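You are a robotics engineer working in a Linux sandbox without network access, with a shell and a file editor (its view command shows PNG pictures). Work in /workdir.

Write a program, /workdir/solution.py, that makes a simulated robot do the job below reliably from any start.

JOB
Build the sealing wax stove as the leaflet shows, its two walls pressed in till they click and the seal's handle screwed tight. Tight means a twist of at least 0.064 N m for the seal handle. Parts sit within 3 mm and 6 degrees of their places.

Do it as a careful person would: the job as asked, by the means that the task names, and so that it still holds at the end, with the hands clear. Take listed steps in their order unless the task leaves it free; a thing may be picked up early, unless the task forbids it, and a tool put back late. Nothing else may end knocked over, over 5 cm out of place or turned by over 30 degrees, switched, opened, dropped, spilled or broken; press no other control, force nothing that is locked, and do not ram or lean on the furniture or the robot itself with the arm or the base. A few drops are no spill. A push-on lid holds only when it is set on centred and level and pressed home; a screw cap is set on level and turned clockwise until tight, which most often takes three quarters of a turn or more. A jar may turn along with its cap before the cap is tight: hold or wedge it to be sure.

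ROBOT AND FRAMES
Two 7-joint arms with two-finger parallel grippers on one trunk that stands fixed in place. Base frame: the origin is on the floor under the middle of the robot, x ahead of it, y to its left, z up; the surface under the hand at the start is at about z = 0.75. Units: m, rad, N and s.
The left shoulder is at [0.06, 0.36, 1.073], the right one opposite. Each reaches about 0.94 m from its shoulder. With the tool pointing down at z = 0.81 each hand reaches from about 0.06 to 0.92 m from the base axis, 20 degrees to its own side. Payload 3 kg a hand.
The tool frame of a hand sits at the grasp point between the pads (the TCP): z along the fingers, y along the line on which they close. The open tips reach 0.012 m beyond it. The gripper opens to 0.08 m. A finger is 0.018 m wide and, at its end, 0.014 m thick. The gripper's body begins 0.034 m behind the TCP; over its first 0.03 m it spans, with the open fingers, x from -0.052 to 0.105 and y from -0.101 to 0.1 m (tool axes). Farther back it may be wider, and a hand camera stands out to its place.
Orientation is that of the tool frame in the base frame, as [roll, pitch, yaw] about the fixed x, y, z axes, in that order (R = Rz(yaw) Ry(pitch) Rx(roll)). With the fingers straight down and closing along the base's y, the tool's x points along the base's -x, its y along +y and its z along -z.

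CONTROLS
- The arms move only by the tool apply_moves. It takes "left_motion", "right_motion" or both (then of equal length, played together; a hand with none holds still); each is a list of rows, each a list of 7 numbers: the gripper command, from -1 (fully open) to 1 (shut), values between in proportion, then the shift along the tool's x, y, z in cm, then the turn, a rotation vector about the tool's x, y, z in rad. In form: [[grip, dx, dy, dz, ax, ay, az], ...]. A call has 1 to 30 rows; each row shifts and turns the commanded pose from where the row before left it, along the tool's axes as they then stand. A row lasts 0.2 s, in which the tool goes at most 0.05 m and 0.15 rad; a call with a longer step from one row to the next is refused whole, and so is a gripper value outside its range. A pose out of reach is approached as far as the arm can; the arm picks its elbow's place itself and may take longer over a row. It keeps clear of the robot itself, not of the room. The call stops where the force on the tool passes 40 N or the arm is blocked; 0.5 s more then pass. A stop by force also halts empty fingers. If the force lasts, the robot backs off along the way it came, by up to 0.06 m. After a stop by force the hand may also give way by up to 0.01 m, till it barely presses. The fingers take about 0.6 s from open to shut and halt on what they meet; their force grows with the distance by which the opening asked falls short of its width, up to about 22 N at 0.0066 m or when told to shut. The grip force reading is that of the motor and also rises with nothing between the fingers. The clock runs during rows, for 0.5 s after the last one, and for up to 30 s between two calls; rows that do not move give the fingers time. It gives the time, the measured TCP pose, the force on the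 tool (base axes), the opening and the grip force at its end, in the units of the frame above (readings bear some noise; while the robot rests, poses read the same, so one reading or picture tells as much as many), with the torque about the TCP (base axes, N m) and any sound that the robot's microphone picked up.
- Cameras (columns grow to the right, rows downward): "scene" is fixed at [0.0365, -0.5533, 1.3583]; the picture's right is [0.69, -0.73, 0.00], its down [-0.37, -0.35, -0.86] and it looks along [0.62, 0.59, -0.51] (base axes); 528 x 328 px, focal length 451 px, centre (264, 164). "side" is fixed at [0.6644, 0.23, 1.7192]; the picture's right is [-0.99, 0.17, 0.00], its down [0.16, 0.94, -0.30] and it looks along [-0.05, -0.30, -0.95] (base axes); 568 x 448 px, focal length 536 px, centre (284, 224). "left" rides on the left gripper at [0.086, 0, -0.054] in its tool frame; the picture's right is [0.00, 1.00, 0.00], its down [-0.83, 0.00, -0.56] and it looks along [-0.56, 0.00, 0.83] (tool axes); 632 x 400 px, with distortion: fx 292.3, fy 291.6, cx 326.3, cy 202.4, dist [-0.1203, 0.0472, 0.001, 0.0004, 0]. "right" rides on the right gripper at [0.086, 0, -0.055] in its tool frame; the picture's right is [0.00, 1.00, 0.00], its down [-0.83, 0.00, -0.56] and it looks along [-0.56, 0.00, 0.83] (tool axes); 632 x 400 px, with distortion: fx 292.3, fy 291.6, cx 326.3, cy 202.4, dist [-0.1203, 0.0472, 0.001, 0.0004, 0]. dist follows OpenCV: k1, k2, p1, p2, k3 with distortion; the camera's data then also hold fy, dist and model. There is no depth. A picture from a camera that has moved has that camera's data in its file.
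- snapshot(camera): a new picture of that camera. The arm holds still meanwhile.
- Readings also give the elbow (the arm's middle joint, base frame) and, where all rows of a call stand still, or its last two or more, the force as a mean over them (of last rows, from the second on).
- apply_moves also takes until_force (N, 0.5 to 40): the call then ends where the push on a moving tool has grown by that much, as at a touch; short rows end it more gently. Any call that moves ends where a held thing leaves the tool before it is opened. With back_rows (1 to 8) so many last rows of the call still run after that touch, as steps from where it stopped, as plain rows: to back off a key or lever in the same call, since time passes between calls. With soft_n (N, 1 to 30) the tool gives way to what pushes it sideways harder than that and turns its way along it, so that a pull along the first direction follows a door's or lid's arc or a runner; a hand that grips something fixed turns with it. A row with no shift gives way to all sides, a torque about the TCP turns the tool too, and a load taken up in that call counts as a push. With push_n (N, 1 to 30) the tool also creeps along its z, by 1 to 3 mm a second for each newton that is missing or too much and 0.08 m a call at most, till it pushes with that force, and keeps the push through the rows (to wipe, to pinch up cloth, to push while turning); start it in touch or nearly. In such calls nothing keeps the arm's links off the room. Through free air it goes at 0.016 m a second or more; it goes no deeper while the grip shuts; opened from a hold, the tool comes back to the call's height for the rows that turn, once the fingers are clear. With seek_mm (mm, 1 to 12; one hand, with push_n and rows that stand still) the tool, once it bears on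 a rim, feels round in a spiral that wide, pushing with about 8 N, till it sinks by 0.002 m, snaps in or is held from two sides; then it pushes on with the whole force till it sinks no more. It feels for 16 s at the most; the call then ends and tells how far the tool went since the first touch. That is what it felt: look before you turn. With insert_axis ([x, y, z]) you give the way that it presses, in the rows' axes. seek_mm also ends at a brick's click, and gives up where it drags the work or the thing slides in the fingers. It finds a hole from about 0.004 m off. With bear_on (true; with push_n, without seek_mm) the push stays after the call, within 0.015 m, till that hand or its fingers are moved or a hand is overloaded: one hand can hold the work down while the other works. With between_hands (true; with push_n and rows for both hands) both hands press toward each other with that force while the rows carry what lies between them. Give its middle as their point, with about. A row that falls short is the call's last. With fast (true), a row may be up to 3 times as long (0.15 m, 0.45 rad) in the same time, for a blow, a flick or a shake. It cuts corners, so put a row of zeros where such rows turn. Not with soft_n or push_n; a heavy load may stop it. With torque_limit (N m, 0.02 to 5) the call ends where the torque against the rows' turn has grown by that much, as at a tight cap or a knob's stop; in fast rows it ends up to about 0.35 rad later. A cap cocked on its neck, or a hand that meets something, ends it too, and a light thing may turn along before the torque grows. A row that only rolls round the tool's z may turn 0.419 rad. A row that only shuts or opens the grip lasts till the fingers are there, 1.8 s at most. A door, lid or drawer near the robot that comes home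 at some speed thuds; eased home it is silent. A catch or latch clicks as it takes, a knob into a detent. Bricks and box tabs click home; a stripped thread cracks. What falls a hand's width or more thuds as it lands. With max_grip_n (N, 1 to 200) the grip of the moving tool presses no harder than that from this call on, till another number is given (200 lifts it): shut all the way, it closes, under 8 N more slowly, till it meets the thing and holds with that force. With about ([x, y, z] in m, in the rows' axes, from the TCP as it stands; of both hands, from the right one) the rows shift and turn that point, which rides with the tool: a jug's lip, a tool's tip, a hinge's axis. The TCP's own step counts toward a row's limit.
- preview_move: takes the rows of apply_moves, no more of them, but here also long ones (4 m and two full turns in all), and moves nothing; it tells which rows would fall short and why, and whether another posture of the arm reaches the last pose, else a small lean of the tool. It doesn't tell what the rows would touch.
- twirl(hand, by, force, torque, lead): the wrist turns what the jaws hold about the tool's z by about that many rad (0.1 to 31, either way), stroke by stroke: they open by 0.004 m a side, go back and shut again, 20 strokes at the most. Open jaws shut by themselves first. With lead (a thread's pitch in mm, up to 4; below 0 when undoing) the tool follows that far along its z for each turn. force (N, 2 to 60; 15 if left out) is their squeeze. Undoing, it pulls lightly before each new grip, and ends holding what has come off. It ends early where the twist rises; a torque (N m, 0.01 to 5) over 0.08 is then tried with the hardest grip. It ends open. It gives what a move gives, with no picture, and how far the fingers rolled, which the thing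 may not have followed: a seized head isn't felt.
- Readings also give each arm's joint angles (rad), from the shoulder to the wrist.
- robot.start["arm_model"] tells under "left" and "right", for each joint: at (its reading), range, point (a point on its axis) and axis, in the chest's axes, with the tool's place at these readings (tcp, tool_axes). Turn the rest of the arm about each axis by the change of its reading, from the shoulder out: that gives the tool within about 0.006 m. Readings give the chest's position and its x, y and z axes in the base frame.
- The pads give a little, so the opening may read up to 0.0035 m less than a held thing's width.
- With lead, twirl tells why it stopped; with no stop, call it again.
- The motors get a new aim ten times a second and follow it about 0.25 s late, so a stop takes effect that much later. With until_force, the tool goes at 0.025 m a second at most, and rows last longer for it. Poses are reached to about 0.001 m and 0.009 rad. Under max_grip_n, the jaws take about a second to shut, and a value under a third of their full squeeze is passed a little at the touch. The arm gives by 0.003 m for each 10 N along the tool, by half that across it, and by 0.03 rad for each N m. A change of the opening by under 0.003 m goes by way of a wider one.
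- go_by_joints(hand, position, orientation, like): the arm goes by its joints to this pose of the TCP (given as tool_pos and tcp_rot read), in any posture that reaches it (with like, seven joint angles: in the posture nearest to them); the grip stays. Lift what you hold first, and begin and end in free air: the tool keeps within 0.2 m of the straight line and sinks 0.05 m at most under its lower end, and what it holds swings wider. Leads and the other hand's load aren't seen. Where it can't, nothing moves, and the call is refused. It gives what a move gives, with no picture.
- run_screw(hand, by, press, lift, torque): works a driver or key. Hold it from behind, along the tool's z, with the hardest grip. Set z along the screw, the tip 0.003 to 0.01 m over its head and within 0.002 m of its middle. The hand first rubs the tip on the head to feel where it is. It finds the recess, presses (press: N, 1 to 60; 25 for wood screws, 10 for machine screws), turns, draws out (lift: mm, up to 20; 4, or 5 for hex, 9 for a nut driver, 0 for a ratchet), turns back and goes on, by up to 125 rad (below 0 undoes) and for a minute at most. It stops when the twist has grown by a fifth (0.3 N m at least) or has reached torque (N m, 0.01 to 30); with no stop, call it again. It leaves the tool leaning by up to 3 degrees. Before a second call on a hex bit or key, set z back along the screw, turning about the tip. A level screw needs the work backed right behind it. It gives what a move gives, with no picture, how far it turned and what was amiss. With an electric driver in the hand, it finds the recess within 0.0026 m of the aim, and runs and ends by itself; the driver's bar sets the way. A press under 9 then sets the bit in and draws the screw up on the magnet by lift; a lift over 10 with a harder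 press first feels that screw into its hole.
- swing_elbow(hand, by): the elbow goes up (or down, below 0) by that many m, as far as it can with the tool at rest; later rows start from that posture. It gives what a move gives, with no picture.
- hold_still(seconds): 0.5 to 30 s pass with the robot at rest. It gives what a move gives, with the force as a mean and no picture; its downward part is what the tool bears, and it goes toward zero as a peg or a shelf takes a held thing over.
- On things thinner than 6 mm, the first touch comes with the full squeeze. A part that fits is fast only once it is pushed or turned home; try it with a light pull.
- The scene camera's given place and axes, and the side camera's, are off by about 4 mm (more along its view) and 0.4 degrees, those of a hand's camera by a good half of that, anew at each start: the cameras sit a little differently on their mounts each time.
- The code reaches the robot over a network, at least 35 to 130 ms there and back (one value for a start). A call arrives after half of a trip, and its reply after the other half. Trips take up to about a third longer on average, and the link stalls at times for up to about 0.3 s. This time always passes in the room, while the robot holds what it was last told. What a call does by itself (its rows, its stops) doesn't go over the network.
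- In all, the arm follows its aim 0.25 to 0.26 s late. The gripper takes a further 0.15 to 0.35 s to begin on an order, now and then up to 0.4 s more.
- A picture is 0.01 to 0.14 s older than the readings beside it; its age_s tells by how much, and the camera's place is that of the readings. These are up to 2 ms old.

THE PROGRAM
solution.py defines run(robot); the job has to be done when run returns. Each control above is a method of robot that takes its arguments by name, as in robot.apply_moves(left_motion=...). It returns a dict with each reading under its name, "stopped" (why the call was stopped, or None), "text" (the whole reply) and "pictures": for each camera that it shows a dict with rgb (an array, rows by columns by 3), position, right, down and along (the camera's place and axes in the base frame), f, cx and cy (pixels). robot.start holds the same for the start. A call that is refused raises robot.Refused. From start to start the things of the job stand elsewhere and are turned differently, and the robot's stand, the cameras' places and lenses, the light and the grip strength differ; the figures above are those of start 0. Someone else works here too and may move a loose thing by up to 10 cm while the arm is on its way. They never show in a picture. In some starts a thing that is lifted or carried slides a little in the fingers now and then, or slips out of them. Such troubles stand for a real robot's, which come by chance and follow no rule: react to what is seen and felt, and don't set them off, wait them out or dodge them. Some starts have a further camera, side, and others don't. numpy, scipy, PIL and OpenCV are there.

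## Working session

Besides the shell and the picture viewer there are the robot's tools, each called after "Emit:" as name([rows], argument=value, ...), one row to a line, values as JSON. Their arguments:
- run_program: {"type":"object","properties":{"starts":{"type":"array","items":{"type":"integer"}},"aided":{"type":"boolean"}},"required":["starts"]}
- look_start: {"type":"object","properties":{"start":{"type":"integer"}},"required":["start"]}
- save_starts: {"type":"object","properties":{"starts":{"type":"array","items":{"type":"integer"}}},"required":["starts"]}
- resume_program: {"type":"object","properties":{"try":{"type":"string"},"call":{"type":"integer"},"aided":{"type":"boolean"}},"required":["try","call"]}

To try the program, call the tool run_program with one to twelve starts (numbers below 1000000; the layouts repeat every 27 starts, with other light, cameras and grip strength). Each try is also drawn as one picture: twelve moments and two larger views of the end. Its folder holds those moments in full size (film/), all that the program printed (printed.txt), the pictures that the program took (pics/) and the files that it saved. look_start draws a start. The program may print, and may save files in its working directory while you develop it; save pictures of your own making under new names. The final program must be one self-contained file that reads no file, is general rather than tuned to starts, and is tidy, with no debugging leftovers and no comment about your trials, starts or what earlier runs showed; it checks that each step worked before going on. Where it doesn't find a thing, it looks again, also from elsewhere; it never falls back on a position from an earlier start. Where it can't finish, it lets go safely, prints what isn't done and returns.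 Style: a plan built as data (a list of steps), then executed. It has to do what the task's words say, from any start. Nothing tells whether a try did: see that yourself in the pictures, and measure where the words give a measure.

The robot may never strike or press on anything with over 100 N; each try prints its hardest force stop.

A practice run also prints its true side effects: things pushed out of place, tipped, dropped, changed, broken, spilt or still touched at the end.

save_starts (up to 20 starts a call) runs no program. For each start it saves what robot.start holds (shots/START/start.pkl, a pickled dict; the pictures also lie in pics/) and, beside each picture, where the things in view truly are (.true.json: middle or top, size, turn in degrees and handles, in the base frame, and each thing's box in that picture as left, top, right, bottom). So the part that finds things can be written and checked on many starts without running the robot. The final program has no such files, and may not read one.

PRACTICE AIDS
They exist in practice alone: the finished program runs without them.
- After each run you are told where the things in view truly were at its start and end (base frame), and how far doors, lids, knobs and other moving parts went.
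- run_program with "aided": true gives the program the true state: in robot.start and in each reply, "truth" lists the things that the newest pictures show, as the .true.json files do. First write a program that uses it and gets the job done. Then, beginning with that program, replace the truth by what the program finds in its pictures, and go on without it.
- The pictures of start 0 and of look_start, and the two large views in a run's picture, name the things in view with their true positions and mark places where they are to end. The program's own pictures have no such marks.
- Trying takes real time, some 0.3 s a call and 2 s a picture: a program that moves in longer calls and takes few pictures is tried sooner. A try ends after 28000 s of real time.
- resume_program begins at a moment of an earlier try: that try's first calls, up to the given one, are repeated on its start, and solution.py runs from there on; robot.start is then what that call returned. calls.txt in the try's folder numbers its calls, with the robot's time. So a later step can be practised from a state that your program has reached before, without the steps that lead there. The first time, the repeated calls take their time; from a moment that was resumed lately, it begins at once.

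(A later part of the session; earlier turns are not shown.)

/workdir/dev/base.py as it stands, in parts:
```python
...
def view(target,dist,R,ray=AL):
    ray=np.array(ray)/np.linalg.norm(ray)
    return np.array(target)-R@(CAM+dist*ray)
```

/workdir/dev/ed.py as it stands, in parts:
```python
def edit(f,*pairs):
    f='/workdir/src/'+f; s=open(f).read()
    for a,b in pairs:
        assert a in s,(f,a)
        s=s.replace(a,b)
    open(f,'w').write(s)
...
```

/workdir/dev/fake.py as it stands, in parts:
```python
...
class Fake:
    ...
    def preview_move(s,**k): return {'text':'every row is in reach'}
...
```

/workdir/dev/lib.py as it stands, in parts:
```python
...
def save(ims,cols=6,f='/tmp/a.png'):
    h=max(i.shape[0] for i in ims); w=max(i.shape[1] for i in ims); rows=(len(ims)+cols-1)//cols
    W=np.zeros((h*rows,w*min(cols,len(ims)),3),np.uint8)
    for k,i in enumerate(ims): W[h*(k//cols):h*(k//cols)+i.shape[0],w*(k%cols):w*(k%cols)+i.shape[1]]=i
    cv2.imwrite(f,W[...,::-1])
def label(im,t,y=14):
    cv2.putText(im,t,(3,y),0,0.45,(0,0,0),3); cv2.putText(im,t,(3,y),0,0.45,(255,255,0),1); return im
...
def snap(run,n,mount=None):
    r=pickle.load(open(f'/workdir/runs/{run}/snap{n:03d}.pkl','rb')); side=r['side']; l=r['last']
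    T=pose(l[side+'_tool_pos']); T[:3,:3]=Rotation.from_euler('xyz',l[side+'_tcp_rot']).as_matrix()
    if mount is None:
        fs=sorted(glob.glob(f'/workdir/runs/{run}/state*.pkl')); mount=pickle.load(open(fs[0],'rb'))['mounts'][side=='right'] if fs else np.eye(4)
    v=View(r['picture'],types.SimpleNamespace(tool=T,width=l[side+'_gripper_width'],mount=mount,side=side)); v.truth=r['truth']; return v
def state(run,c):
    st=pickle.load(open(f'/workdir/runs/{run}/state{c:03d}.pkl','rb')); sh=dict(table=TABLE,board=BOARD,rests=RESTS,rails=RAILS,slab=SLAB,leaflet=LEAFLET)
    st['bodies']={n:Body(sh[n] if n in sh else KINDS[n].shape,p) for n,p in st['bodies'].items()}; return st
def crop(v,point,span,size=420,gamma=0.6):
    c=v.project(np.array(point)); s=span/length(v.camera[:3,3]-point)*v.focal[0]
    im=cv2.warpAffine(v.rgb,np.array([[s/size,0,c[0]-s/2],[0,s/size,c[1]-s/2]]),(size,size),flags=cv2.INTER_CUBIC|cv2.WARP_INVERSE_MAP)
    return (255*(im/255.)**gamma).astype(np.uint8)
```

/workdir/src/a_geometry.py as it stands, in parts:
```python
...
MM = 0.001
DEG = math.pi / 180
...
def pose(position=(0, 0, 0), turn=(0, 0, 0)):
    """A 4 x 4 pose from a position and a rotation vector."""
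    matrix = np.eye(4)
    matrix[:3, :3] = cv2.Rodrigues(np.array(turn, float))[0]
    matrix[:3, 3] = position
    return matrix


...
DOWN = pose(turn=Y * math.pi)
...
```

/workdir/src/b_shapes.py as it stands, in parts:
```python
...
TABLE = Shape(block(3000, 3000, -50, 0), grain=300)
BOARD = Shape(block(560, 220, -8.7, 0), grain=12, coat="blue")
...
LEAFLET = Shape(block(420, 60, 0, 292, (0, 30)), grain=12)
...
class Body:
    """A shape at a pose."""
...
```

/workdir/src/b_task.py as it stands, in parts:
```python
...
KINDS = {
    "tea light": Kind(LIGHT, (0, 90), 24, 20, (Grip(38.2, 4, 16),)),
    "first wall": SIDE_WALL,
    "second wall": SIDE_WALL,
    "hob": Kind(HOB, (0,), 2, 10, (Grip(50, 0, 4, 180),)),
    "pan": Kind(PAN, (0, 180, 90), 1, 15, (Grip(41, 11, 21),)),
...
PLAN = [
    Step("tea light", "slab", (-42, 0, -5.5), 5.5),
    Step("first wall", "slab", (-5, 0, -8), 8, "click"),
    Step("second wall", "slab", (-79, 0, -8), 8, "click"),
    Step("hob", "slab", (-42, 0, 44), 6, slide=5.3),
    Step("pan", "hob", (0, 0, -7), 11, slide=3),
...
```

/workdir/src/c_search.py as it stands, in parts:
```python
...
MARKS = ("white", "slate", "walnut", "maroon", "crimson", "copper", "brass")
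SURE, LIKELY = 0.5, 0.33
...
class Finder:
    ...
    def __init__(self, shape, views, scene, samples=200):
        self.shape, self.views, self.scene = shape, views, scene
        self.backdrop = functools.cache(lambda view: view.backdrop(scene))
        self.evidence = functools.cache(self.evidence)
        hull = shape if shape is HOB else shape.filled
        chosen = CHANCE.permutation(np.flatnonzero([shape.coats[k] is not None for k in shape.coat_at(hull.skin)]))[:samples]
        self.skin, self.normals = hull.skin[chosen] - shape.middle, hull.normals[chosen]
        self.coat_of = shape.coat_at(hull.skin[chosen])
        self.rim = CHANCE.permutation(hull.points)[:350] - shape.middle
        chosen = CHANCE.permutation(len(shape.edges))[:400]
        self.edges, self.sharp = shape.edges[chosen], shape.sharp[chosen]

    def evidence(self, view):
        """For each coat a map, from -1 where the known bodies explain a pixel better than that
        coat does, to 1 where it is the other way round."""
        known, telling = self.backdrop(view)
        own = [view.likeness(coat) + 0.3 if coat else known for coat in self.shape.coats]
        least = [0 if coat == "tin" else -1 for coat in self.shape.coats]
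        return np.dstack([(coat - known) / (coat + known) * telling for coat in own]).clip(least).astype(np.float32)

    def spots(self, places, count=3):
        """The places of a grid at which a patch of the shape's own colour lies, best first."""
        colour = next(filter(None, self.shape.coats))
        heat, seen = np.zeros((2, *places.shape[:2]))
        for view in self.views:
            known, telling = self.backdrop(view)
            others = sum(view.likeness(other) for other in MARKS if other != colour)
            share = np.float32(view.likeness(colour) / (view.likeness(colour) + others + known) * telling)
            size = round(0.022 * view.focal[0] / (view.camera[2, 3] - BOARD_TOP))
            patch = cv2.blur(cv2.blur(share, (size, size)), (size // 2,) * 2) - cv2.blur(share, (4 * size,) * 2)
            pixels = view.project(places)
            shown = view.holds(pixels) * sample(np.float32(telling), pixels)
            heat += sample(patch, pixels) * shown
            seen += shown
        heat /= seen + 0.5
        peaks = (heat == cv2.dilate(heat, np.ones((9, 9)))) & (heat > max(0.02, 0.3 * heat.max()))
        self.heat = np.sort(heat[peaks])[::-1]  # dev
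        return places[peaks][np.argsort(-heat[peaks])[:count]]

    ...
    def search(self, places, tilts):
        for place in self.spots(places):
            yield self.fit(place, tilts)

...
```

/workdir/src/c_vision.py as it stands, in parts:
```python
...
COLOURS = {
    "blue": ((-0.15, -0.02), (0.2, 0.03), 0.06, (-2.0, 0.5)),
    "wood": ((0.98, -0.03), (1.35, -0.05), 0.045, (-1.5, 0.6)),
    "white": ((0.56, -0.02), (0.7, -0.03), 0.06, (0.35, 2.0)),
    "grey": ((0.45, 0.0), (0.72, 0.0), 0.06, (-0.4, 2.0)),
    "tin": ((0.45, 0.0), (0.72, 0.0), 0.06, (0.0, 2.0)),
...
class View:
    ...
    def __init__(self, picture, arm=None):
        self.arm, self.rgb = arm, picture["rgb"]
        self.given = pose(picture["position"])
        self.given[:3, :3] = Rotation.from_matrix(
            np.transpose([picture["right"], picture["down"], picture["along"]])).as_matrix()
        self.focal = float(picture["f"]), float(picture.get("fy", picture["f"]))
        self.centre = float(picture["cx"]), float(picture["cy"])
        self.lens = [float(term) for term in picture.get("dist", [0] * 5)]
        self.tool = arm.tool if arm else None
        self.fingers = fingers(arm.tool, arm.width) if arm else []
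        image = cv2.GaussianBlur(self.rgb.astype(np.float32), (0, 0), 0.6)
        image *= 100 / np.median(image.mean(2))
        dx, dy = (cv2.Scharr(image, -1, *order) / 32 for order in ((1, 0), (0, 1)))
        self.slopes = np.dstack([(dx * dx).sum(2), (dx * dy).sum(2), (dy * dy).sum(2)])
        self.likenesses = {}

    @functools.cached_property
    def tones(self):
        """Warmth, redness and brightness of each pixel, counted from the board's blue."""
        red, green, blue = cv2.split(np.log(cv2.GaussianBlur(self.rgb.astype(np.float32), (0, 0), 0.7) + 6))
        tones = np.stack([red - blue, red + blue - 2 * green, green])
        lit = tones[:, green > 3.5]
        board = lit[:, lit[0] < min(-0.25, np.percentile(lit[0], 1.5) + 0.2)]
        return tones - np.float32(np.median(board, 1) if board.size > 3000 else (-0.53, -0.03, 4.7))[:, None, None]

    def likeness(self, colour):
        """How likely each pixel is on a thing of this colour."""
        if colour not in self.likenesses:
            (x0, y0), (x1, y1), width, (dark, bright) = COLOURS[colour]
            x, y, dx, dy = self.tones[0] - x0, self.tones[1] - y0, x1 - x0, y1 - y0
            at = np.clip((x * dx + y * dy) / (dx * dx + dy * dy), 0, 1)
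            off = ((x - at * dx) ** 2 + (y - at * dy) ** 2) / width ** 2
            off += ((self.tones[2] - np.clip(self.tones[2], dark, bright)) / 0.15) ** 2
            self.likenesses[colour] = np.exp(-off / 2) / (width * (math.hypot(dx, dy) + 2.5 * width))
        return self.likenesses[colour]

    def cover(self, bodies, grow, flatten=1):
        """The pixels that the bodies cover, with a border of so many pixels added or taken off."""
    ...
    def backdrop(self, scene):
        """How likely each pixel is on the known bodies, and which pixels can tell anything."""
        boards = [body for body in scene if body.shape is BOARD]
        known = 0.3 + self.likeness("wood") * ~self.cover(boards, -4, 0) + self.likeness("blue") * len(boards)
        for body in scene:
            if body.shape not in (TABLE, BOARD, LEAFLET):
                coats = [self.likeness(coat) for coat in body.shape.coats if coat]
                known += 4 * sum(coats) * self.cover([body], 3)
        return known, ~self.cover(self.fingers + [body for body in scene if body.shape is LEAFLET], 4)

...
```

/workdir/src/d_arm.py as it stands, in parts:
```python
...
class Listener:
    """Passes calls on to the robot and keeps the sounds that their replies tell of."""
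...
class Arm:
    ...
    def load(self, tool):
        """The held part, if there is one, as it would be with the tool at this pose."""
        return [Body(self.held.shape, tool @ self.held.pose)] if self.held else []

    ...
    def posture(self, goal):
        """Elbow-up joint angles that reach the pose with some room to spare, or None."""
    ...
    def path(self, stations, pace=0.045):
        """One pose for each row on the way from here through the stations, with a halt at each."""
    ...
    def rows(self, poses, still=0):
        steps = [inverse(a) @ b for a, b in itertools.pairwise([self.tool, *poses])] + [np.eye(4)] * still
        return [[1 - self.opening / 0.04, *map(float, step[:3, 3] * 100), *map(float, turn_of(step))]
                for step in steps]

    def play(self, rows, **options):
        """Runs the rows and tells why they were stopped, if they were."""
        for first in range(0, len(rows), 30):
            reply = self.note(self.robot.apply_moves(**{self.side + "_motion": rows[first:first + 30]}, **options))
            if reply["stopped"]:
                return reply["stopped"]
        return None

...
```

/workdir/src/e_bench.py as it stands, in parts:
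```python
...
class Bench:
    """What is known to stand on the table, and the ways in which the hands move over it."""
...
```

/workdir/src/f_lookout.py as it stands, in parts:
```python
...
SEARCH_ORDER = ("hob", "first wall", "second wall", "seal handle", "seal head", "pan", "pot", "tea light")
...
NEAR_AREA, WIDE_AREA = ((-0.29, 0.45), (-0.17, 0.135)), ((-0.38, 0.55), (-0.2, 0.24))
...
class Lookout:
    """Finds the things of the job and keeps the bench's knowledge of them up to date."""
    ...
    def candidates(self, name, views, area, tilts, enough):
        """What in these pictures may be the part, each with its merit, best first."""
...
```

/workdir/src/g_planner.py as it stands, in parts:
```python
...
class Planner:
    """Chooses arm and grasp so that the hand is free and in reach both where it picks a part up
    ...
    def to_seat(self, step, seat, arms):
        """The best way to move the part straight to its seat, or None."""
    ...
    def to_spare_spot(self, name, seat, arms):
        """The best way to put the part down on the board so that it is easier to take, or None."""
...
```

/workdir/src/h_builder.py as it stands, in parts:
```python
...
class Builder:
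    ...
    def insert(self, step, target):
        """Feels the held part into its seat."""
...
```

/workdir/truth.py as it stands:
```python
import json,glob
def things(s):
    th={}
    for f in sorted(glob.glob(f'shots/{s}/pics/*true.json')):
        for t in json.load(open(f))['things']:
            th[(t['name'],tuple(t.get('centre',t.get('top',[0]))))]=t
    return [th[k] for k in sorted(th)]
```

```bash
cd /workdir; sed -n 210,300p runs/017_start18/log.txt | cut -c1-330 | head -26; echo ...; sed -n 264,300p runs/017_start18/log.txt | cut -c1-260
```

```text
 725.4 c305 s73 STATE seal handle call 305 cpu 155
 734.9 c311 s75   candidate seal handle 0.82 (661.4 -188.5 759.4) T0.0 y-178.5
 734.9 c311 s75     TRUTH seal handle err [0.4 0.5 0.4] tilt 0/0 yaw -178/-84.0
 734.9 c311 s75 PICK seal handle right cost 0.0 (661.4 -188.5 808.4) T180.0 y-178.5 w25 (695.3 -120.9 835.8) T180.0 y-179.2 
 741.5 c315 s76   still there seal handle 0.78 [ 0.1 -0.1  0. ]
 746.2 c316 s76    > apply r {'until_force': 4}   z809.3 F [-0.5, -0.1, -0.2] M [-0.02, 0.01, 0.0] w40.7
 748.7 c317 s76    > apply r {'max_grip_n': 15}   z809.3 F [0.9, -1.2, -0.4] M [-0.01, 0.01, 0.0] w24.5
 755.4 c321 s77   load [0.13 0.63 0.61] moved [ 0.1  0.6 18.4] [-0.3  0.6 -7. ]
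 755.4 c321 s77     TRUTH seal handle err [0.4 0.9 0.3] tilt 1/0 yaw -172/-76.0
 755.4 c321 s77   slab 0.67 (718.2 -58.9 778.3) T0.0 y-89.2
 760.0 c322 s77    > apply r {'until_force': 5}   z871.6 F [-0.2, 0.3, -0.2] M [-0.01, -0.01, -0.01] w23.4
 760.0 c323 s78   load [0.71 0.64 0.66] moved [-0.   0.  -0.3] [ 0.  -0.2  0.1]
 760.0 c323 s78     TRUTH seal handle err [ 0.5  0.2 -0.5] tilt 0/1 yaw -179/-82.0
 760.0 c323 s78   slab 0.57 (718.1 -58.8 778.3) T0.0 y-89.1
 763.8 c324 s78    > apply r {'until_force': 5}   z866.9 F [0.0, -0.7, 0.6] M [0.01, -0.02, 0.01] w23.4
 769.4 c327 s78   over rim (695.5 -121.2 797.3) T0.2 y-178.9 target (695.0 -121.2 786.8) T0.0 y-179.1
 771.5 c328 s78    > apply r {'until_force': 2.5}  row 4: touch z862.2 F [0.3, 0.0, -0.4] M [0.0, 0.01, 0.01] w23.4
 771.5 c328 s78   height 7.3
 793.9 c329 s78    > twirl r {'by': 4, 'force': 15, 'torque': 0.12, 'lead': 1.25}  the grip shut on nothing z868.3 F [-0.1, 0.3, 0.1] M [0.01, 0.01, -0.02] w0.0
 793.9 c329 s78        fingers rolled: 1.745 | strokes: 2 | stopped: the grip shut on nothing
 793.9 c330 s79   on stud [0.18 0.61 0.69 0.8  0.79] (694.9 -121.0 793.5) T0.6 y-179.1 gap 6.7
 797.4 c331 s79    > apply r {}  row 3: the force on the tool passed its limit at 48 N (the readings are from after the stop) z868.4 F [-0.7, -0.9, 1.8] M [0.01, 0.04, 0.0] w0.0
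 800.2 c332 s79    > twirl r {'by': 18, 'force': 15, 'torque': 0.12, 'lead': 1.25}  the jaws are shut, and hold nothing z868.4 F [-0.8, 0.1, -0.4] M [-0.05, -0.01, 0.0] w0.0
 800.2 c332 s79        stops so far: 1, the hardest at 48 N | fingers rolled: 0.0 | strokes: 0 | stopped: the jaws are shut, and hold nothing
 800.2 c333 s80   on stud [0.15 0.63 0.79 0.79 0.78] (695.0 -121.0 793.5) T0.7 y-179.1 gap 6.7
 803.5 c334 s80    > apply r {}  row 3: the force on the tool passed its limit at 50 N (the readings are from after the stop) z868.1 F [-1.2, -0.4, 5.4] M [0.01, 0.1, 0.01] w0.0
...
 848.3 c355 s87 TROUBLE the seal handle does not get tight
 860.0 c362 s89   slab 0.67 (718.5 -58.7 778.3) T0.0 y-89.1
 860.0 c362 s89 VERIFY first wall share 0.66 [-0.2  0.1 -0.8] [0.8 0.4 1. ]
 860.0 c362 s89     TRUTH first wall err [0.4 0.3 0. ] tilt 0/0 yaw -89/-89.0
 860.0 c362 s89 VERIFY hob share 0.59 [ 0.2  0.3 -0.3] [-0.7  0.2  0.3]
 860.0 c362 s89     TRUTH hob err [-0.2  0.3  0.3] tilt 0/0 yaw -89/91.0
 860.0 c362 s89 VERIFY pan share 0.61 [-0.2  0.4  0. ] [ 0.1  0.2 -0.4]
 860.0 c362 s89     TRUTH pan err [0.3 0.1 0.8] tilt 0/0 yaw -89/-89.0
 860.0 c362 s89 VERIFY pot share 0.64 [ 0.5 -0.7  0.1] [-0.1  0.6  0.2]
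 860.0 c362 s89     TRUTH pot err [ 0.5  0.7 -0.1] tilt 0/0 yaw -89/-94.0
 860.0 c362 s89 VERIFY seal head share 0.46 [-0.6  0.9  0.7] [-0.3 -0.9 -0.5]
 860.0 c362 s89     TRUTH seal head err [ 0.5 -0.   0.5] tilt 0/0 yaw -89/91.0
 860.0 c362 s89 STATE seal handle call 362 cpu 163
 870.5 c368 s91   candidate seal handle 0.57 (695.0 -120.6 794.2) T0.0 y177.8
 870.5 c368 s91     TRUTH seal handle err [-0.   0.4  0.2] tilt 0/0 yaw 178/171.0
 870.5 c368 s91 PICK seal handle right cost 0.0 (695.0 -120.6 843.2) T180.0 y177.8 w25 (695.5 -121.0 835.8) T180.0 y-179.1 
 877.2 c372 s92   still there seal handle 0.57 [0.1 0.  0. ]
 882.2 c373 s92    > apply r {'until_force': 4}   z842.3 F [0.4, 0.5, 0.2] M [0.0, -0.04, 0.02] w40.9
 884.7 c374 s92    > apply r {'max_grip_n': 15}   z842.6 F [-0.8, 0.1, 0.3] M [-0.03, -0.02, -0.01] w24.3
 903.6 c375 s92    > twirl r {'by': 4, 'force': 15, 'torque': 0.12, 'lead': 1.25}   z842.3 F [0.0, -0.4, 0.1] M [-0.01, -0.01, -0.01] w38.3
 903.6 c375 s92        stops so far: 9, the hardest at 50 N | fingers rolled: 3.997 | strokes: 3
 903.6 c376 s93   on stud [0.2  0.44 0.76 0.76 0.76] (695.1 -121.4 793.2) T0.4 y-89.1 gap 6.4
 972.3 c378 s93    > twirl r {'by': 18, 'force': 15, 'torque': 0.12, 'lead': 1.25}   z834.0 F [-0.3, -0.8, -0.3] M [-0.04, 0.02, -0.01] w38.3
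 972.3 c378 s93        stops so far: 9, the hardest at 50 N | fingers rolled: 16.581 | strokes: 6
 972.3 c379 s94   on stud [0.53 0.78 0.78 0.77 0.22] (695.0 -121.0 790.0) T0.3 y-89.1 gap 3.2
1048.8 c381 s94    > twirl r {'by': 18, 'force': 15, 'torque': 0.12, 'lead': 1.25}  the twist at the wrist rose to the torque asked for z834.7 F [0.3, 0.2, 0.5] M [-0.01, 0.0, 0.02] w38.6
1048.8 c381 s94        stops so far: 9, the hardest at 50 N | fingers rolled: 14.992 | strokes: 7 | stopped: the twist at the wrist rose to the torque asked for
1048.8 c382 s95   on stud [0.66 0.65 0.31 0.2  0.22] (695.1 -121.3 786.8) T0.3 y-89.1 gap 0.0
1066.6 c384 s95    > twirl r {'by': np.float64(6.222742745576967), 'force': 15, 'torque': 0.12, 'lead': 1.25}  the twist at the wrist rose to the torque asked for z835.0 F [-0.9, -0.3, -0.9] M [0.02, -0.01, -0.01] w38.5
1066.6 c384 s95        stops so far: 9, the hardest at 50 N | fingers rolled: 0.209 | strokes: 2 | stopped: the twist at the wrist rose to the torque asked for
1066.6 c385 s96   on stud [0.71 0.7  0.42 0.28 0.27] (695.0 -121.5 787.1) T0.3 y-89.1 gap 0.3
1078.6 c392 s98   slab 0.63 (718.5 -58.7 778.3) T0.0 y-89.2
1078.6 c392 s98 VERIFY seal handle share 0.75 [-0.2 -0.3  0.2] [-0.   0.1 -0.9]
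1078.6 c392 s98     TRUTH seal handle err [ 0.4  1.  -0.2] tilt 0/0 yaw -89/-81.0
1088.2 c398 s100   slab 0.68 (718.5 -58.6 778.3) T0.0 y-89.1
1088.2 c398 s100 VERIFY first wall share 0.64 [-0.2  0.2 -0.6] [0.6 0.5 1.1]
1088.2 c398 s100     TRUTH first wall err [0.4 0.4 0. ] tilt 0/0 yaw -89/-89.0
```

```bash
cd /workdir; cat dev/lib.py dev/fake.py dev/t14.py; cat runs/017_start8/printed.txt | tail; tail -3 runs/017_start8/calls.txt | cut -c1-200; tail -3 runs/017_start11/calls.txt | cut -c1-200
```

```text
import sys, pickle, json, glob, time, types
sys.path.insert(0,'/workdir/src'); sys.path.insert(0,'/workdir')
from f_lookout import *
np.set_printoptions(precision=2,suppress=True,linewidth=170)
FIX={'left':pose(np.array([-0.06,1.27,0.37])/1e3,np.array([-1.38,4.16,-7.62])/1e3),'right':pose(np.array([.19,3.43,4.65])/1e3,np.array([4.94,6.23,-8.31])/1e3)}
def old(run,names):
    out=[]
    for n in names:
        r=pickle.load(open(f'/workdir/runs/{run}/{n}.pkl','rb')); side,p=list(r['pictures'].items())[0]
        T=np.eye(4); T[:3,3],T[:3,:3]=r['tool']
        arm=types.SimpleNamespace(tool=T,width=r['last'][side+'_gripper_width'] if 'last' in r else 0.08,mount=FIX[side],side=side)
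        out.append(View(p,arm))
    return out
def draw(v,bodies,scene=(),size=310,span=None,gamma=0.7,dots=True):
    b=bodies[0]; c=v.project(b.middle); d=length(v.camera[:3,3]-b.middle); s=(span or 2.3*b.shape.radius)/d*v.focal[0]
    M=np.array([[s/size,0,c[0]-s/2],[0,s/size,c[1]-s/2]])
    im=cv2.warpAffine(v.rgb,M,(size,size),flags=cv2.INTER_CUBIC|cv2.WARP_INVERSE_MAP)
    im=(255*(im/255.)**gamma).astype(np.uint8)
    for b,col in zip(bodies,[(0,255,0),(255,0,255),(255,255,0),(0,255,255)]*5):
        if not dots: break
        for q in (v.project(carry(b.pose,v.outline(b,list(scene))[:,0]))-M[:,2])*size/s:
            cv2.circle(im,(int(round(q[0])),int(round(q[1]))),1,col,-1)
    return im
def save(ims,cols=6,f='/tmp/a.png'):
    h=max(i.shape[0] for i in ims); w=max(i.shape[1] for i in ims); rows=(len(ims)+cols-1)//cols
    W=np.zeros((h*rows,w*min(cols,len(ims)),3),np.uint8)
    for k,i in enumerate(ims): W[h*(k//cols):h*(k//cols)+i.shape[0],w*(k%cols):w*(k%cols)+i.shape[1]]=i
    cv2.imwrite(f,W[...,::-1])
def label(im,t,y=14):
    cv2.putText(im,t,(3,y),0,0.45,(0,0,0),3); cv2.putText(im,t,(3,y),0,0.45,(255,255,0),1); return im
def desc(P):
    return '(%.1f %.1f %.1f) tilt %.1f yaw %.1f'%(*(P[:3,3]*1000),angle_between(P[:3,2],Z)/DEG,math.atan2(P[1,0],P[0,0])/DEG)
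def snap(run,n,mount=None):
    r=pickle.load(open(f'/workdir/runs/{run}/snap{n:03d}.pkl','rb')); side=r['side']; l=r['last']
    T=pose(l[side+'_tool_pos']); T[:3,:3]=Rotation.from_euler('xyz',l[side+'_tcp_rot']).as_matrix()
    if mount is None:
        fs=sorted(glob.glob(f'/workdir/runs/{run}/state*.pkl')); mount=pickle.load(open(fs[0],'rb'))['mounts'][side=='right'] if fs else np.eye(4)
    v=View(r['picture'],types.SimpleNamespace(tool=T,width=l[side+'_gripper_width'],mount=mount,side=side)); v.truth=r['truth']; return v
def state(run,c):
    st=pickle.load(open(f'/workdir/runs/{run}/state{c:03d}.pkl','rb')); sh=dict(table=TABLE,board=BOARD,rests=RESTS,rails=RAILS,slab=SLAB,leaflet=LEAFLET)
    st['bodies']={n:Body(sh[n] if n in sh else KINDS[n].shape,p) for n,p in st['bodies'].items()}; return st
def crop(v,point,span,size=420,gamma=0.6):
    c=v.project(np.array(point)); s=span/length(v.camera[:3,3]-point)*v.focal[0]
    im=cv2.warpAffine(v.rgb,np.array([[s/size,0,c[0]-s/2],[0,s/size,c[1]-s/2]]),(size,size),flags=cv2.INTER_CUBIC|cv2.WARP_INVERSE_MAP)
    return (255*(im/255.)**gamma).astype(np.uint8)
"""kinematic stand-in for the robot, for dry runs"""
from lib import *
from d_arm import *
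from truth import things
import os
class Fake:
    class Refused(Exception): pass
    def __init__(s,n):
        s.start=pickle.load(open(f'/workdir/shots/{n}/start.pkl','rb')); d=os.getcwd(); os.chdir('/workdir'); s.start['truth']=things(n); os.chdir(d)
        s.r={k:v for k,v in s.start.items() if k!='pictures'}; s.r['text']=''; s.calls=0
    def apply_moves(s,**k):
        s.calls+=1
        for side in('left','right'):
            rows=k.get(side+'_motion')
            if rows is None: continue
            assert 1<=len(rows)<=30
            T=pose(s.r[side+'_tool_pos']); T[:3,:3]=Rotation.from_euler('xyz',s.r[side+'_tcp_rot']).as_matrix()
            for r in rows:
                assert length(r[1:4])<=5 and length(r[4:])<=0.15 and -1<=r[0]<=1,r
                T=T@pose(np.array(r[1:4])/100,r[4:])
            s.r=dict(s.r); s.r[side+'_tool_pos']=T[:3,3]; s.r[side+'_tcp_rot']=Rotation.from_matrix(T[:3,:3]).as_euler('xyz'); s.r['clock']+=0.2*len(rows)+0.6
            s.r[side+'_gripper_width']=0.04*(1-rows[-1][0])
        return s.r
    def preview_move(s,**k): return {'text':'every row is in reach'}
    def snapshot(s,camera): return {'pictures':s.start['pictures']}
from lib import *
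from g_planner import *
from fake import Fake
import devtools; devtools.G.quiet=True
N={'tea light':'tea light','hob plate':'hob','melting pan':'pan','wax bead pot':'pot','six-sided seal head':'seal head','seal handle':'seal handle'}
def world(n):
    R=Fake(n); B=Bench(R); K=Lookout(B); T=R.start['truth']; one=lambda k:[t for t in T if t['name']==k]
    b=one('blue project board')[0]; K.set_board(pose((*b['centre'][:2],BOARD_TOP),Z*b['yaw']*DEG)); BP=B.bodies['board'].pose
    t=one('stone slab')[0]; B.bodies['slab']=Body(SLAB,pose((*t['centre'][:2],SLAB_TOP),Z*t['yaw']*DEG))
    lf=(one('wax stove leaflet') or [dict(centre=carry(BP,np.array([0,0.24,0])),yaw=b['yaw'])])[0]; B.bodies['leaflet']=Body(LEAFLET,pose((*lf['centre'][:2],TABLE_TOP),Z*lf['yaw']*DEG)@pose((0,-0.0965,0),-X*25*DEG))
    for nm,p in zip(('first wall','second wall'),RACKS[WALL]): B.bodies[nm]=Body(WALL,BP@pose(np.array(p)*MM))
    for k,nm in N.items():
        t=one(k)[0]; sh=KINDS[nm].shape; loc=carry(inverse(BP),np.array(t['centre'])); ax=BP[:3,0] if loc[1]<-0.095 else BP[:3,1]
        if t['tilt']>60: P=pose(t['centre'],ax*t['tilt']*DEG)@pose(turn=Z*b['yaw']*DEG)
        else: P=pose(t['centre'],ax*t['tilt']*DEG)@pose(turn=Z*t['yaw']*DEG)
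        B.bodies[nm]=Body(sh,P@pose(-sh.middle))
    return B,K
def show(h,B,name):
    a=B.bodies[name].pose@h.grasp; b=h.target@h.grasp; yw=lambda T:((h.arm.bearing(T)[6]-B.heading)/DEG)
    return f"{h.arm.side[0]} c{h.cost:.1f} {lean_of(a)/DEG:.0f}>{lean_of(b)/DEG:.0f} y{yw(a):.0f}>{yw(b):.0f} w{h.width*1000:.0f}"
if __name__=='__main__':
  for n in map(int,sys.argv[1:]):
    B,K=world(n); P=Planner(B); o=f'{n:2d}'; t0=time.time()
    for st in PLAN:
        seat=B.bodies[st.host].pose@pose(np.array(st.place)*MM); o+=' |'+st.part.split()[-1][:4]+' '
        for k in range(4):
            h=P.to_seat(st,seat,B.arms)
            if h: o+=show(h,B,st.part); break
            h=P.to_spare_spot(st.part,seat,B.arms)
            if not h: o+='FAIL'; break
            b=Body(KINDS[st.part].shape,h.target); o+='ASIDE '+show(h,B,st.part)+f' T{b.tilt/DEG:.0f}; '
            if b.tilt<40*DEG: b=b.levelled()
            else: b=Body(b.shape,nudged(b.pose,0,unit(np.cross(Z,b.pose[:3,2]))*(math.pi/2-b.tilt)))
            B.bodies[st.part]=Body(b.shape,shifted(b.pose,Z*(BOARD_TOP-points_of([b])[:,2].min())))
        B.bodies[st.part]=Body(KINDS[st.part].shape,seat)
    print(o,'%.0fs'%(time.time()-t0),flush=True)
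60 221.2 s apply_moves
61 222.0 s snapshot
62 225.1 s preview_move
34 38.6 s preview_move
35 41.2 s apply_moves
36 41.3 s snapshot
```

```bash
cd /workdir; grep -n "STATE seal handle" runs/017_start25/log.txt | head -2; awk '/STATE seal handle/{c++} c>=1&&c<=2' runs/017_start25/log.txt | cut -c1-330; echo; awk '/STATE pan/{c++} /STATE pot/{c=0} c>=1' runs/017_start24/log.txt | cut -c1-200; grep "pan" runs/017_start24/log.txt | tail -3
```

```text
204: 721.4 c285 s71 STATE seal handle call 285 cpu 170
210: 754.1 c296 s72 STATE seal handle call 296 cpu 172
 721.4 c285 s71 STATE seal handle call 285 cpu 170
 734.5 c290 s72    preview: left hand would fall short: row 2, 3, 4 (row 2: the arm would meet the other arm; short by 0.008 m and 0.0 rad; no clear posture reaches the last pose from here; it does with the tool turned by [-0.19
 738.4 c291 s72    > swing l {'by': 0.3}   z867.8 F [0.3, -0.4, -0.4] M [0.01, 0.0, -0.01] w80.1
 738.4 c292 s72    preview: left hand would fall short: row 2, 3, 4 (row 2: the arm would meet the other arm; short by 0.006 m and 0.0 rad; no clear posture reaches the last pose from here; it does with the tool turned by [-0.19
 745.4 c294 s72    > go_by l {'position': [0.4, 0.46, 1.02], 'like': [-0.29, -0.54, 0.0, 2.74, -0.0, 0.94, -0.28], 'orientation': [3.14, 0.0, 3.14]}   z1020.1 F [0.3, -0.3, 0.0] M [-0.04, 0.03, -0.03] w80.1
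 751.5 c295 s72 TROUBLE the left hand does not get to its place
 754.1 c296 s72 STATE seal handle call 296 cpu 172
 758.5 c300 s73    preview: left hand would fall short: row 2, 3, 4 (row 2: the arm would meet the other arm; short by 0.008 m and 0.0 rad; no clear posture reaches the last pose from here; it does with the tool turned by [-0.26
 762.9 c301 s73    > swing l {'by': 0.3}   z867.2 F [-0.1, -0.4, -0.3] M [0.04, -0.03, 0.02] w80.1
 762.9 c302 s73    preview: left hand would fall short: row 2, 3, 4 (row 2: the arm would meet the other arm; short by 0.007 m and 0.0 rad; no clear posture reaches the last pose from here; it does with the tool turned by [-0.26
 770.7 c304 s73    > go_by l {'position': [0.4, 0.46, 1.02], 'like': [-0.29, -0.54, 0.0, 2.74, -0.0, 0.94, -0.28], 'orientation': [3.14, 0.0, 3.14]}   z1019.7 F [0.3, -0.5, 0.9] M [0.01, 0.03, -0.01] w80.1
 776.2 c305 s73 TROUBLE the left hand does not get to its place

 460.5 c170 s45 STATE pan call 170 cpu 142
 476.7 c177 s47   candidate pan 0.7 (708.5 -187.0 759.1) T0.0 y9.6
 476.7 c177 s47     TRUTH pan err [0.6 0.8 0.6] tilt 0/0 yaw 10/9.0
 476.7 c177 s47 PICK pan right cost 1.4 (708.5 -187.0 784.1) T180.0 y159.6 w41 (663.7 88.6 840.3) T180.0 y150.7 
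 484.2 c181 s48   still there pan 0.62 [ 0.5 -0.4  0. ]
 488.3 c182 s48    > apply r {'until_force': 4}   z785.4 F [0.5, 0.4, 0.2] M [-0.03, -0.02, 0.0] w57.1
 490.8 c183 s48    > apply r {'max_grip_n': 15}   z785.3 F [1.1, 0.4, -0.5] M [0.0, 0.02, -0.03] w40.7
 498.1 c187 s49   load [0.53 0.18 0.15] moved [-0.9 -0.3  0.1] [ 0.2 -0.5  0.7]
 498.1 c187 s49     TRUTH pan err [-0.6  0.5  0.5] tilt 1/1 yaw 0/7.0
 498.1 c187 s49   slab 0.61 (706.2 90.1 778.3) T0.0 y0.3
 502.5 c188 s49    > apply r {'until_force': 5}   z863.5 F [-0.2, 1.4, -1.0] M [0.01, -0.04, 0.01] w40.6
 502.5 c189 s50   load [0.55 0.19 0.16] moved [ 0.1  0.2 -0.3] [ 0.  -0.1  0.1]
 502.5 c189 s50     TRUTH pan err [-1.2  0.2  0.1] tilt 0/0 yaw 0/7.0
 502.5 c189 s50   slab 0.64 (706.4 89.9 778.3) T0.0 y0.3
 506.9 c190 s50    > apply r {'until_force': 5}   z855.0 F [0.7, -0.4, -1.0] M [0.0, -0.02, 0.0] w40.6
 510.7 c192 s50   over rim (664.5 89.3 828.2) T0.2 y0.5 target (664.4 89.7 815.3) T0.0 y0.3
 514.4 c193 s50    > apply r {'until_force': 2.5}   z845.2 F [0.3, -0.9, -1.7] M [0.02, 0.04, -0.01] w40.6
 514.4 c193 s50   height 3.8
 526.5 c201 s52   slab 0.65 (706.1 89.8 778.3) T0.0 y0.3
 526.5 c201 s52 VERIFY pan share 0.53 [-0.1  0.  -0.2] [ 0.1 -0.6  0.1]
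 526.5 c201 s52     TRUTH pan err [-1.9  0.2  0.8] tilt 0/0 yaw 0/7.0
 526.5 c201 s52     TRUTH pan err [-1.9  0.2  0.8] tilt 0/0 yaw 0/7.0
1001.1 c337 s84 VERIFY pan share 0.38 [0.9 0.2 0.4] [ 0.1 -0.3  1.5]
1001.1 c337 s84     TRUTH pan err [-2.  -1.   0.8] tilt 0/0 yaw 1/7.0
```

```bash
cd /workdir; for f in runs/01[1-7]*/log.txt; do echo $f $(grep "PICK pan" $f | tail -1 | awk '{print $6,$12,$13}') "|" $(grep -B3 "PICK pan" $f | grep "TRUTH pan" | tail -1 | sed 's/.*yaw//') "|" $(grep -A6 "PICK pan" $f | grep "TRUTH pan" | tail -1 | sed 's/.*yaw//') "|" $(grep "TRUTH pan" $f | tail -1 | sed 's/.*yaw//'); done 2>/dev/null | grep -v "txt |"; cat > dev/t18.py <<'E'
from lib import *
run='017_start24'
st=state(run,170)
ims=[]
for n in (49,50,51,52):
    v=snap(run,n); t=[t for t in v.truth if t['name']=='melting pan'][0]
    ims.append(crop(v,t['centre'],0.11,400))
save(ims,4)
E
cd dev; python t18.py
```

```text
runs/011_start9/log.txt right T170.0 y94.9 | -55/-55.0 | 83/84.0 | 85/85.0
runs/012_start9/log.txt right T180.0 y-99.9 | -55/-55.0 | -97/-96.0 | -96/-95.0
runs/017_start0/log.txt right T180.0 y160.3 | -170/-169.0 | -166/-164.0 | -167/-165.0
runs/017_start18/log.txt left T173.9 y-176.6 | 68/68.0 | -94/-94.0 | -89/-89.0
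runs/017_start22/log.txt right T170.0 y-52.9 | -23/-23.0 | -79/-78.0 | -78/-77.0
runs/017_start23/log.txt right T157.9 y-167.3 | -15/-15.0 | -90/-91.0 | -92/-92.0
runs/017_start24/log.txt right T180.0 y159.6 | 10/9.0 | 0/7.0 | 1/7.0
runs/017_start25/log.txt right T180.0 y-172.3 | -127/-126.0 | -91/-91.0 | -91/-90.0
```

View /tmp/a.png

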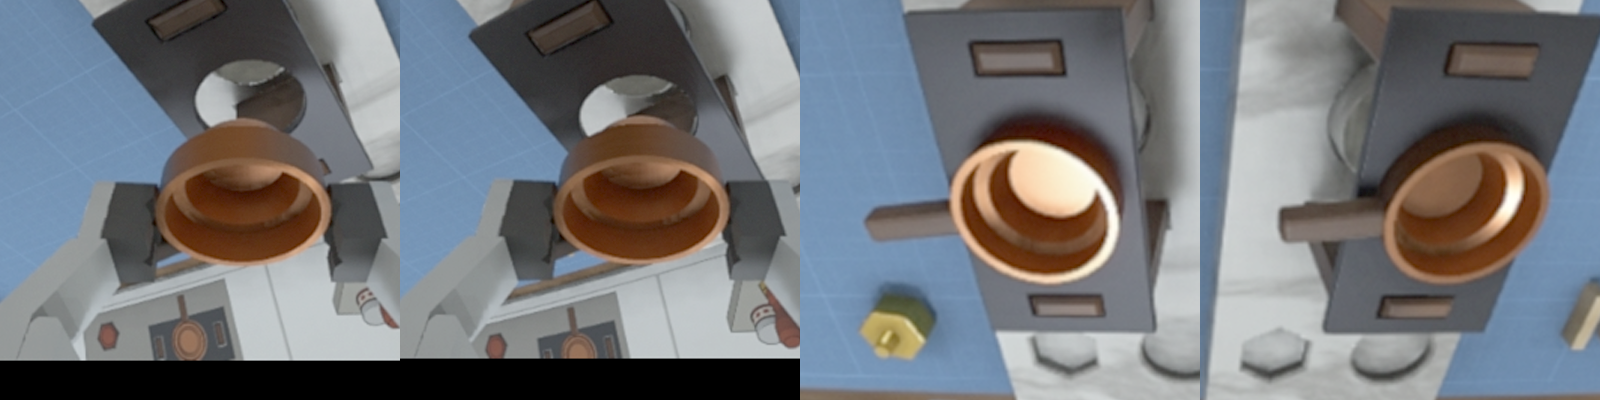

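```bash
cd /workdir/dev; cat > t19.py <<'E'
from lib import *
ims=[]
for n in (0,3,9,14,20,25):
    s=pickle.load(open(f'/workdir/shots/{n}/start.pkl','rb'))
    ims.append(label(s['pictures']['scene']['rgb'].copy(),str(n)))
save(ims,3)
E
python t19.py
cat > t20.py <<'E'
"""memory of take_stock's search, on saved pictures"""
from lib import *
import resource, devtools; devtools.G.quiet=True
from fake import Fake
run='017_start18'
rss=lambda:resource.getrusage(0).ru_maxrss//1024
print('import',rss())
st=state(run,49); B=Bench(Fake(18)); K=Lookout(B)
for n in ('board','rests','rails','slab','leaflet'): B.bodies[n]=st['bodies'][n]
views=[snap(run,n) for n in range(1,12)]; print('views',rss()); t0=time.process_time()
for name in SEARCH_ORDER:
    for body,merit in K.candidates(name,views,NEAR_AREA,KINDS[name].tilts[:1],SURE-0.06)[:1]: B.bodies[name]=body; print(name,round(merit,2),end=' ')
    print(rss(),'%.0fs'%(time.process_time()-t0))
del views
from g_planner import *
P=Planner(B); B.heading=st['heading']; B.bodies.update(st['bodies'])
for s in PLAN:
    seat=B.bodies[s.host].pose@pose(np.array(s.place)*MM); P.to_seat(s,seat,B.arms) or P.to_spare_spot(s.part,seat,B.arms); print(s.part,rss(),'%.0fs'%(time.process_time()-t0))
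E
python t20.py
```

```text
import 82
views 138
hob 0.52 164 1s
first wall 0.52 192 1s
second wall 0.37 343 10s
seal handle 0.62 366 14s
seal head 0.61 387 17s
pan 0.57 387 21s
pot 0.3 428 24s
tea light 0.7 460 28s
tea light 506 29s
first wall 506 31s
second wall 506 31s
hob 506 35s
pan 506 38s
pot 506 40s
seal head 506 42s
seal handle 512 43s
```

View /tmp/a.png

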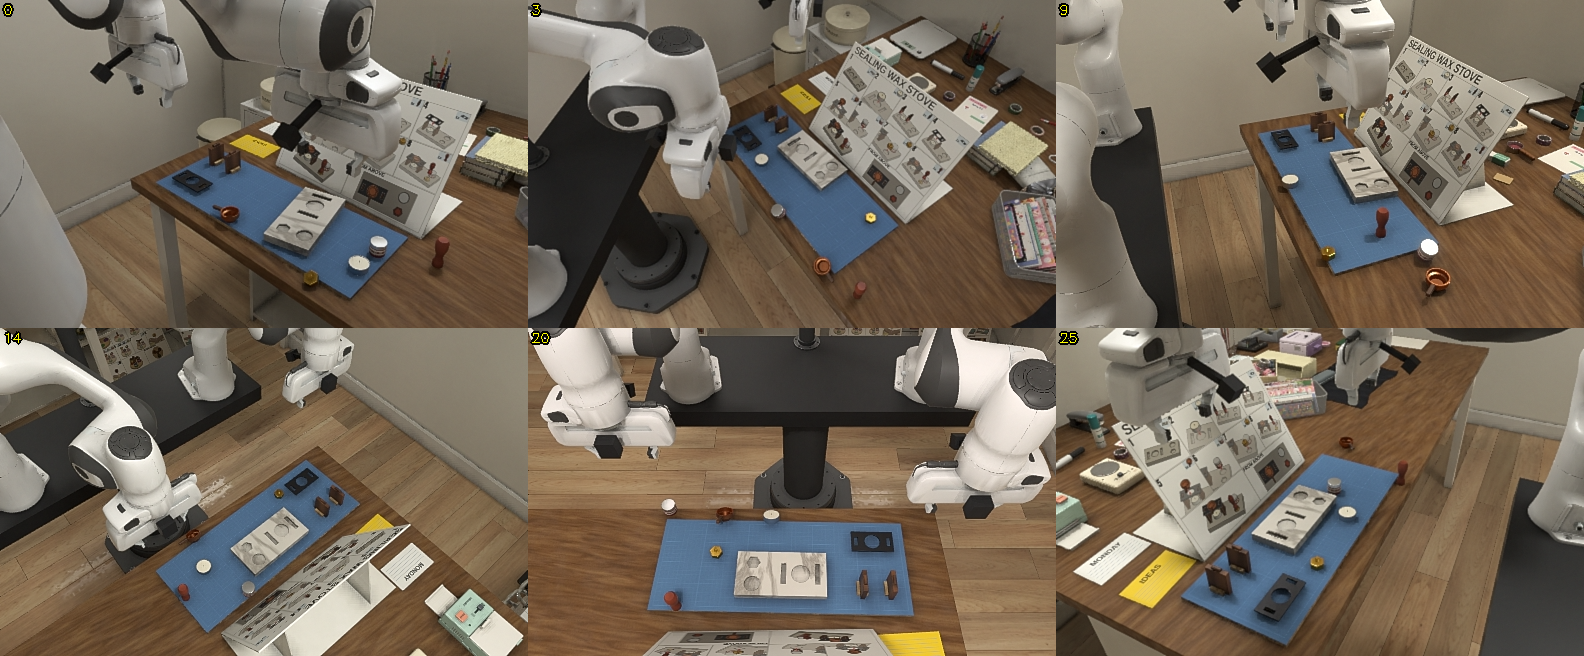

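```bash
cd /workdir; cat dev/ed.py; cat > /tmp/e1.py <<'E'
from ed import *
edit('c_vision.py',
('''        self.likenesses = {}
''',''),
('''        if colour not in self.likenesses:
            (x0, y0), (x1, y1), width, (dark, bright) = COLOURS[colour]
            x, y, dx, dy = self.tones[0] - x0, self.tones[1] - y0, x1 - x0, y1 - y0
            at = np.clip((x * dx + y * dy) / (dx * dx + dy * dy), 0, 1)
            off = ((x - at * dx) ** 2 + (y - at * dy) ** 2) / width ** 2
            off += ((self.tones[2] - np.clip(self.tones[2], dark, bright)) / 0.15) ** 2
            self.likenesses[colour] = np.exp(-off / 2) / (width * (math.hypot(dx, dy) + 2.5 * width))
        return self.likenesses[colour]
''','''        (x0, y0), (x1, y1), width, (dark, bright) = COLOURS[colour]
        x, y, dx, dy = self.tones[0] - x0, self.tones[1] - y0, x1 - x0, y1 - y0
        at = np.clip((x * dx + y * dy) / (dx * dx + dy * dy), 0, 1)
        off = ((x - at * dx) ** 2 + (y - at * dy) ** 2) / width ** 2
        off += ((self.tones[2] - np.clip(self.tones[2], dark, bright)) / 0.15) ** 2
        return np.exp(-np.minimum(off, 60) / 2) / (width * (math.hypot(dx, dy) + 2.5 * width))
'''),
('''            if body.shape not in (TABLE, BOARD, LEAFLET):
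                coats = [self.likeness(coat) for coat in body.shape.coats if coat]
                known += 4 * sum(coats) * self.cover([body], 3)
''','''            if body.shape not in (TABLE, BOARD, LEAFLET) and (covered := self.cover([body], 3)).any():
                known += 4 * sum(self.likeness(coat) for coat in body.shape.coats if coat) * covered
'''))
edit('c_search.py',
('''        self.evidence = functools.cache(self.evidence)
''','''        self.maps = {}
'''),
('''        known, telling = self.backdrop(view)
        own = [view.likeness(coat) + 0.3 if coat else known for coat in self.shape.coats]
        least = [0 if coat == "tin" else -1 for coat in self.shape.coats]
        return np.dstack([(coat - known) / (coat + known) * telling for coat in own]).clip(least).astype(np.float32)
''','''        if view not in self.maps:
            known, telling = self.backdrop(view)
            own = [view.likeness(coat) + 0.3 if coat else known for coat in self.shape.coats]
            least = np.float32([0 if coat == "tin" else -1 for coat in self.shape.coats])
            self.maps[view] = np.dstack([(coat - known) / (coat + known) * telling for coat in own]).clip(least)
        return self.maps[view]
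'''),
('''            others = sum(view.likeness(other) for other in MARKS if other != colour)
            share = np.float32(view.likeness(colour) / (view.likeness(colour) + others + known) * telling)
''','''            own, others = view.likeness(colour), sum(view.likeness(other) for other in MARKS if other != colour)
            share = own / (own + others + known) * telling
'''))
E
PYTHONPATH=dev python /tmp/e1.py; cd dev; python t20.py; python - <<'E'
from lib import *
v=snap('017_start18',3); print(v.likeness('wood').dtype, v.backdrop([Body(BOARD,pose((.6,0,.76)))])[0].dtype)
E
```

```text
def edit(f,*pairs):
    f='/workdir/src/'+f; s=open(f).read()
    for a,b in pairs:
        assert a in s,(f,a)
        s=s.replace(a,b)
    open(f,'w').write(s)
def between(f,a,b,new):
    f='/workdir/src/'+f; s=open(f).read(); i=s.index(a); j=s.index(b,i) if b else len(s)
    open(f,'w').write(s[:i]+new+s[j:])
import 82
views 138
hob 0.52 157 0s
first wall 0.52 168 1s
second wall 0.37 227 9s
seal handle 0.62 231 12s
seal head 0.61 238 15s
pan 0.57 243 19s
pot 0.3 254 22s
tea light 0.7 254 25s
tea light 254 26s
first wall 254 27s
second wall 254 27s
hob 254 31s
pan 254 33s
pot 254 35s
seal head 254 36s
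seal handle 254 37s
float32 float32
```

```bash
cd /workdir; cp solution.py /tmp/dev_solution.py; cat > solution.py <<'E'
import sys; sys.path.insert(0,'/workdir/src')
from e_bench import *
def run(robot):
    B=Bench(Listener(robot)); L,R=B.arms
    rest=pose((0.34,-0.58,1.02))@DOWN
    R.play(R.rows(R.path([rest]),still=1)); print(R.tool[:3,3].round(3),R.joints.round(2))
    L.play(L.rows(L.path([pose((0.5,0.1,0.9))@DOWN]),still=1))
    for yaw in (0,-80,60):
      print('yaw',yaw)
      for x in (0.35,0.45,0.55,0.65):
        o=''
        for y in (-0.1,-0.18,-0.26,-0.34):
            g=pose((x,y,0.85),Z*yaw*DEG)@DOWN
            ps=L.path([g],0.3); ps=[ps[len(ps)//2],ps[-1]]
            t=robot.preview_move(left_motion=L.rows(ps))['text']
            m=re.search(r'row \d+: ([^;]*)',t)
            o+=' | %s %s'%('M' if L.posture(g) is not None else '-', m.group(1)[-22:] if m else 'ok')
        print(x,o)
E
```

```text
(no output)
```

Emit:
run_program(starts=[3], aided=true)

```text
start 3: the program ran to its end; ended at 10 s after 50 calls; force stops 0; side effects: none; picture: runs/018_start3/film.png
truly, at the start (base frame, m): stone slab middle [0.67, 0.107, 0.769], turned -41.0 degrees; tea light middle [0.525, 0.081, 0.767], turned -121.0 degrees; hob plate middle [0.463, 0.159, 0.769], turned -45.0 degrees; melting pan middle [0.745, -0.22, 0.764], turned 37.0 degrees; wax bead pot middle [0.605, -0.08, 0.769], turned 114.0 degrees; six-sided seal head middle [0.847, -0.062, 0.77], turned 94.0 degrees; side wall middle [0.52, 0.258, 0.788], turned -45.0 degrees; side wall middle [0.562, 0.216, 0.788], turned -45.0 degrees; seal handle middle [0.825, -0.262, 0.781], turned 176.0 degrees; index card middle [0.601, 0.375, 0.751], turned -42.0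 degrees; index card middle [0.686, 0.46, 0.751], turned -45.0 degrees; wax stove leaflet middle [0.862, 0.159, 0.883], turned -45.0 degrees; blue project board middle [0.647, 0.053, 0.759], turned -45.0 degrees; print key middle [0.837, 0.556, 0.814], slid to -0.0 (shut 0.0, open 0.002); printer power switch middle [0.81, 0.604, 0.813], slid to 0.0 (shut 0.0, open 0.012)
truly, at the end (base frame, m): stone slab middle [0.67, 0.107, 0.769], turned -41.0 degrees; tea light middle [0.525, 0.081, 0.767], turned -121.0 degrees; hob plate middle [0.463, 0.159, 0.769], turned -45.0 degrees; melting pan middle [0.745, -0.22, 0.764], turned 37.0 degrees; wax bead pot middle [0.605, -0.08, 0.769], turned 114.0 degrees; six-sided seal head middle [0.847, -0.062, 0.77], turned 94.0 degrees; side wall middle [0.52, 0.258, 0.788], turned -45.0 degrees; side wall middle [0.562, 0.216, 0.788], turned -45.0 degrees; seal handle middle [0.825, -0.262, 0.781], turned 176.0 degrees; blue project board middle [0.647, 0.053, 0.759], turned -45.0 degrees; index card middle [0.601, 0.375, 0.751], turned -42.0 degrees; wax stove leaflet middle [0.862, 0.159, 0.883], turned -45.0 degrees; index card middle [0.686, 0.46, 0.751], turned -45.0 degrees
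truly, parts that move: print key slides from 0 (shut) to 2 (open) mm: -0 at the start, -0 to -0 on the way, -0 at the end; printer power switch slides from 0 (shut) to 12 (open) mm: 0 at the start, 0 to 0 on the way, 0 at the end
[ 0.341 -0.578  1.02 ] [-0.14 -0.61 -0.52  2.73 -0.35  0.99 -0.38]
yaw 0
0.35  | M ok | M ok | M ok | M ok
0.45  | M ok | M ok | M ok | - ok
0.55  | M ok | M ok | M ok | - the arm is stretched
0.65  | M ok | M ok | - the arm is stretched | - the arm is stretched
yaw -80
0.35  | M ok | M ok | M ok | M ok
0.45  | M ok | M ok | M ok | - ok
0.55  | M ok | M ok | M ok | - the arm is stretched
0.65  | M ok | M ok | - the arm is stretched | - the arm is stretched
yaw 60
0.35  | - ok | - ok | - ok | - ok
0.45  | M ok | - ok | - ok | - ok
0.55  | M ok | M ok | M ok | - the arm is stretched
0.65  | M ok | M ok | - the arm is stretched | - the arm is stretched
```

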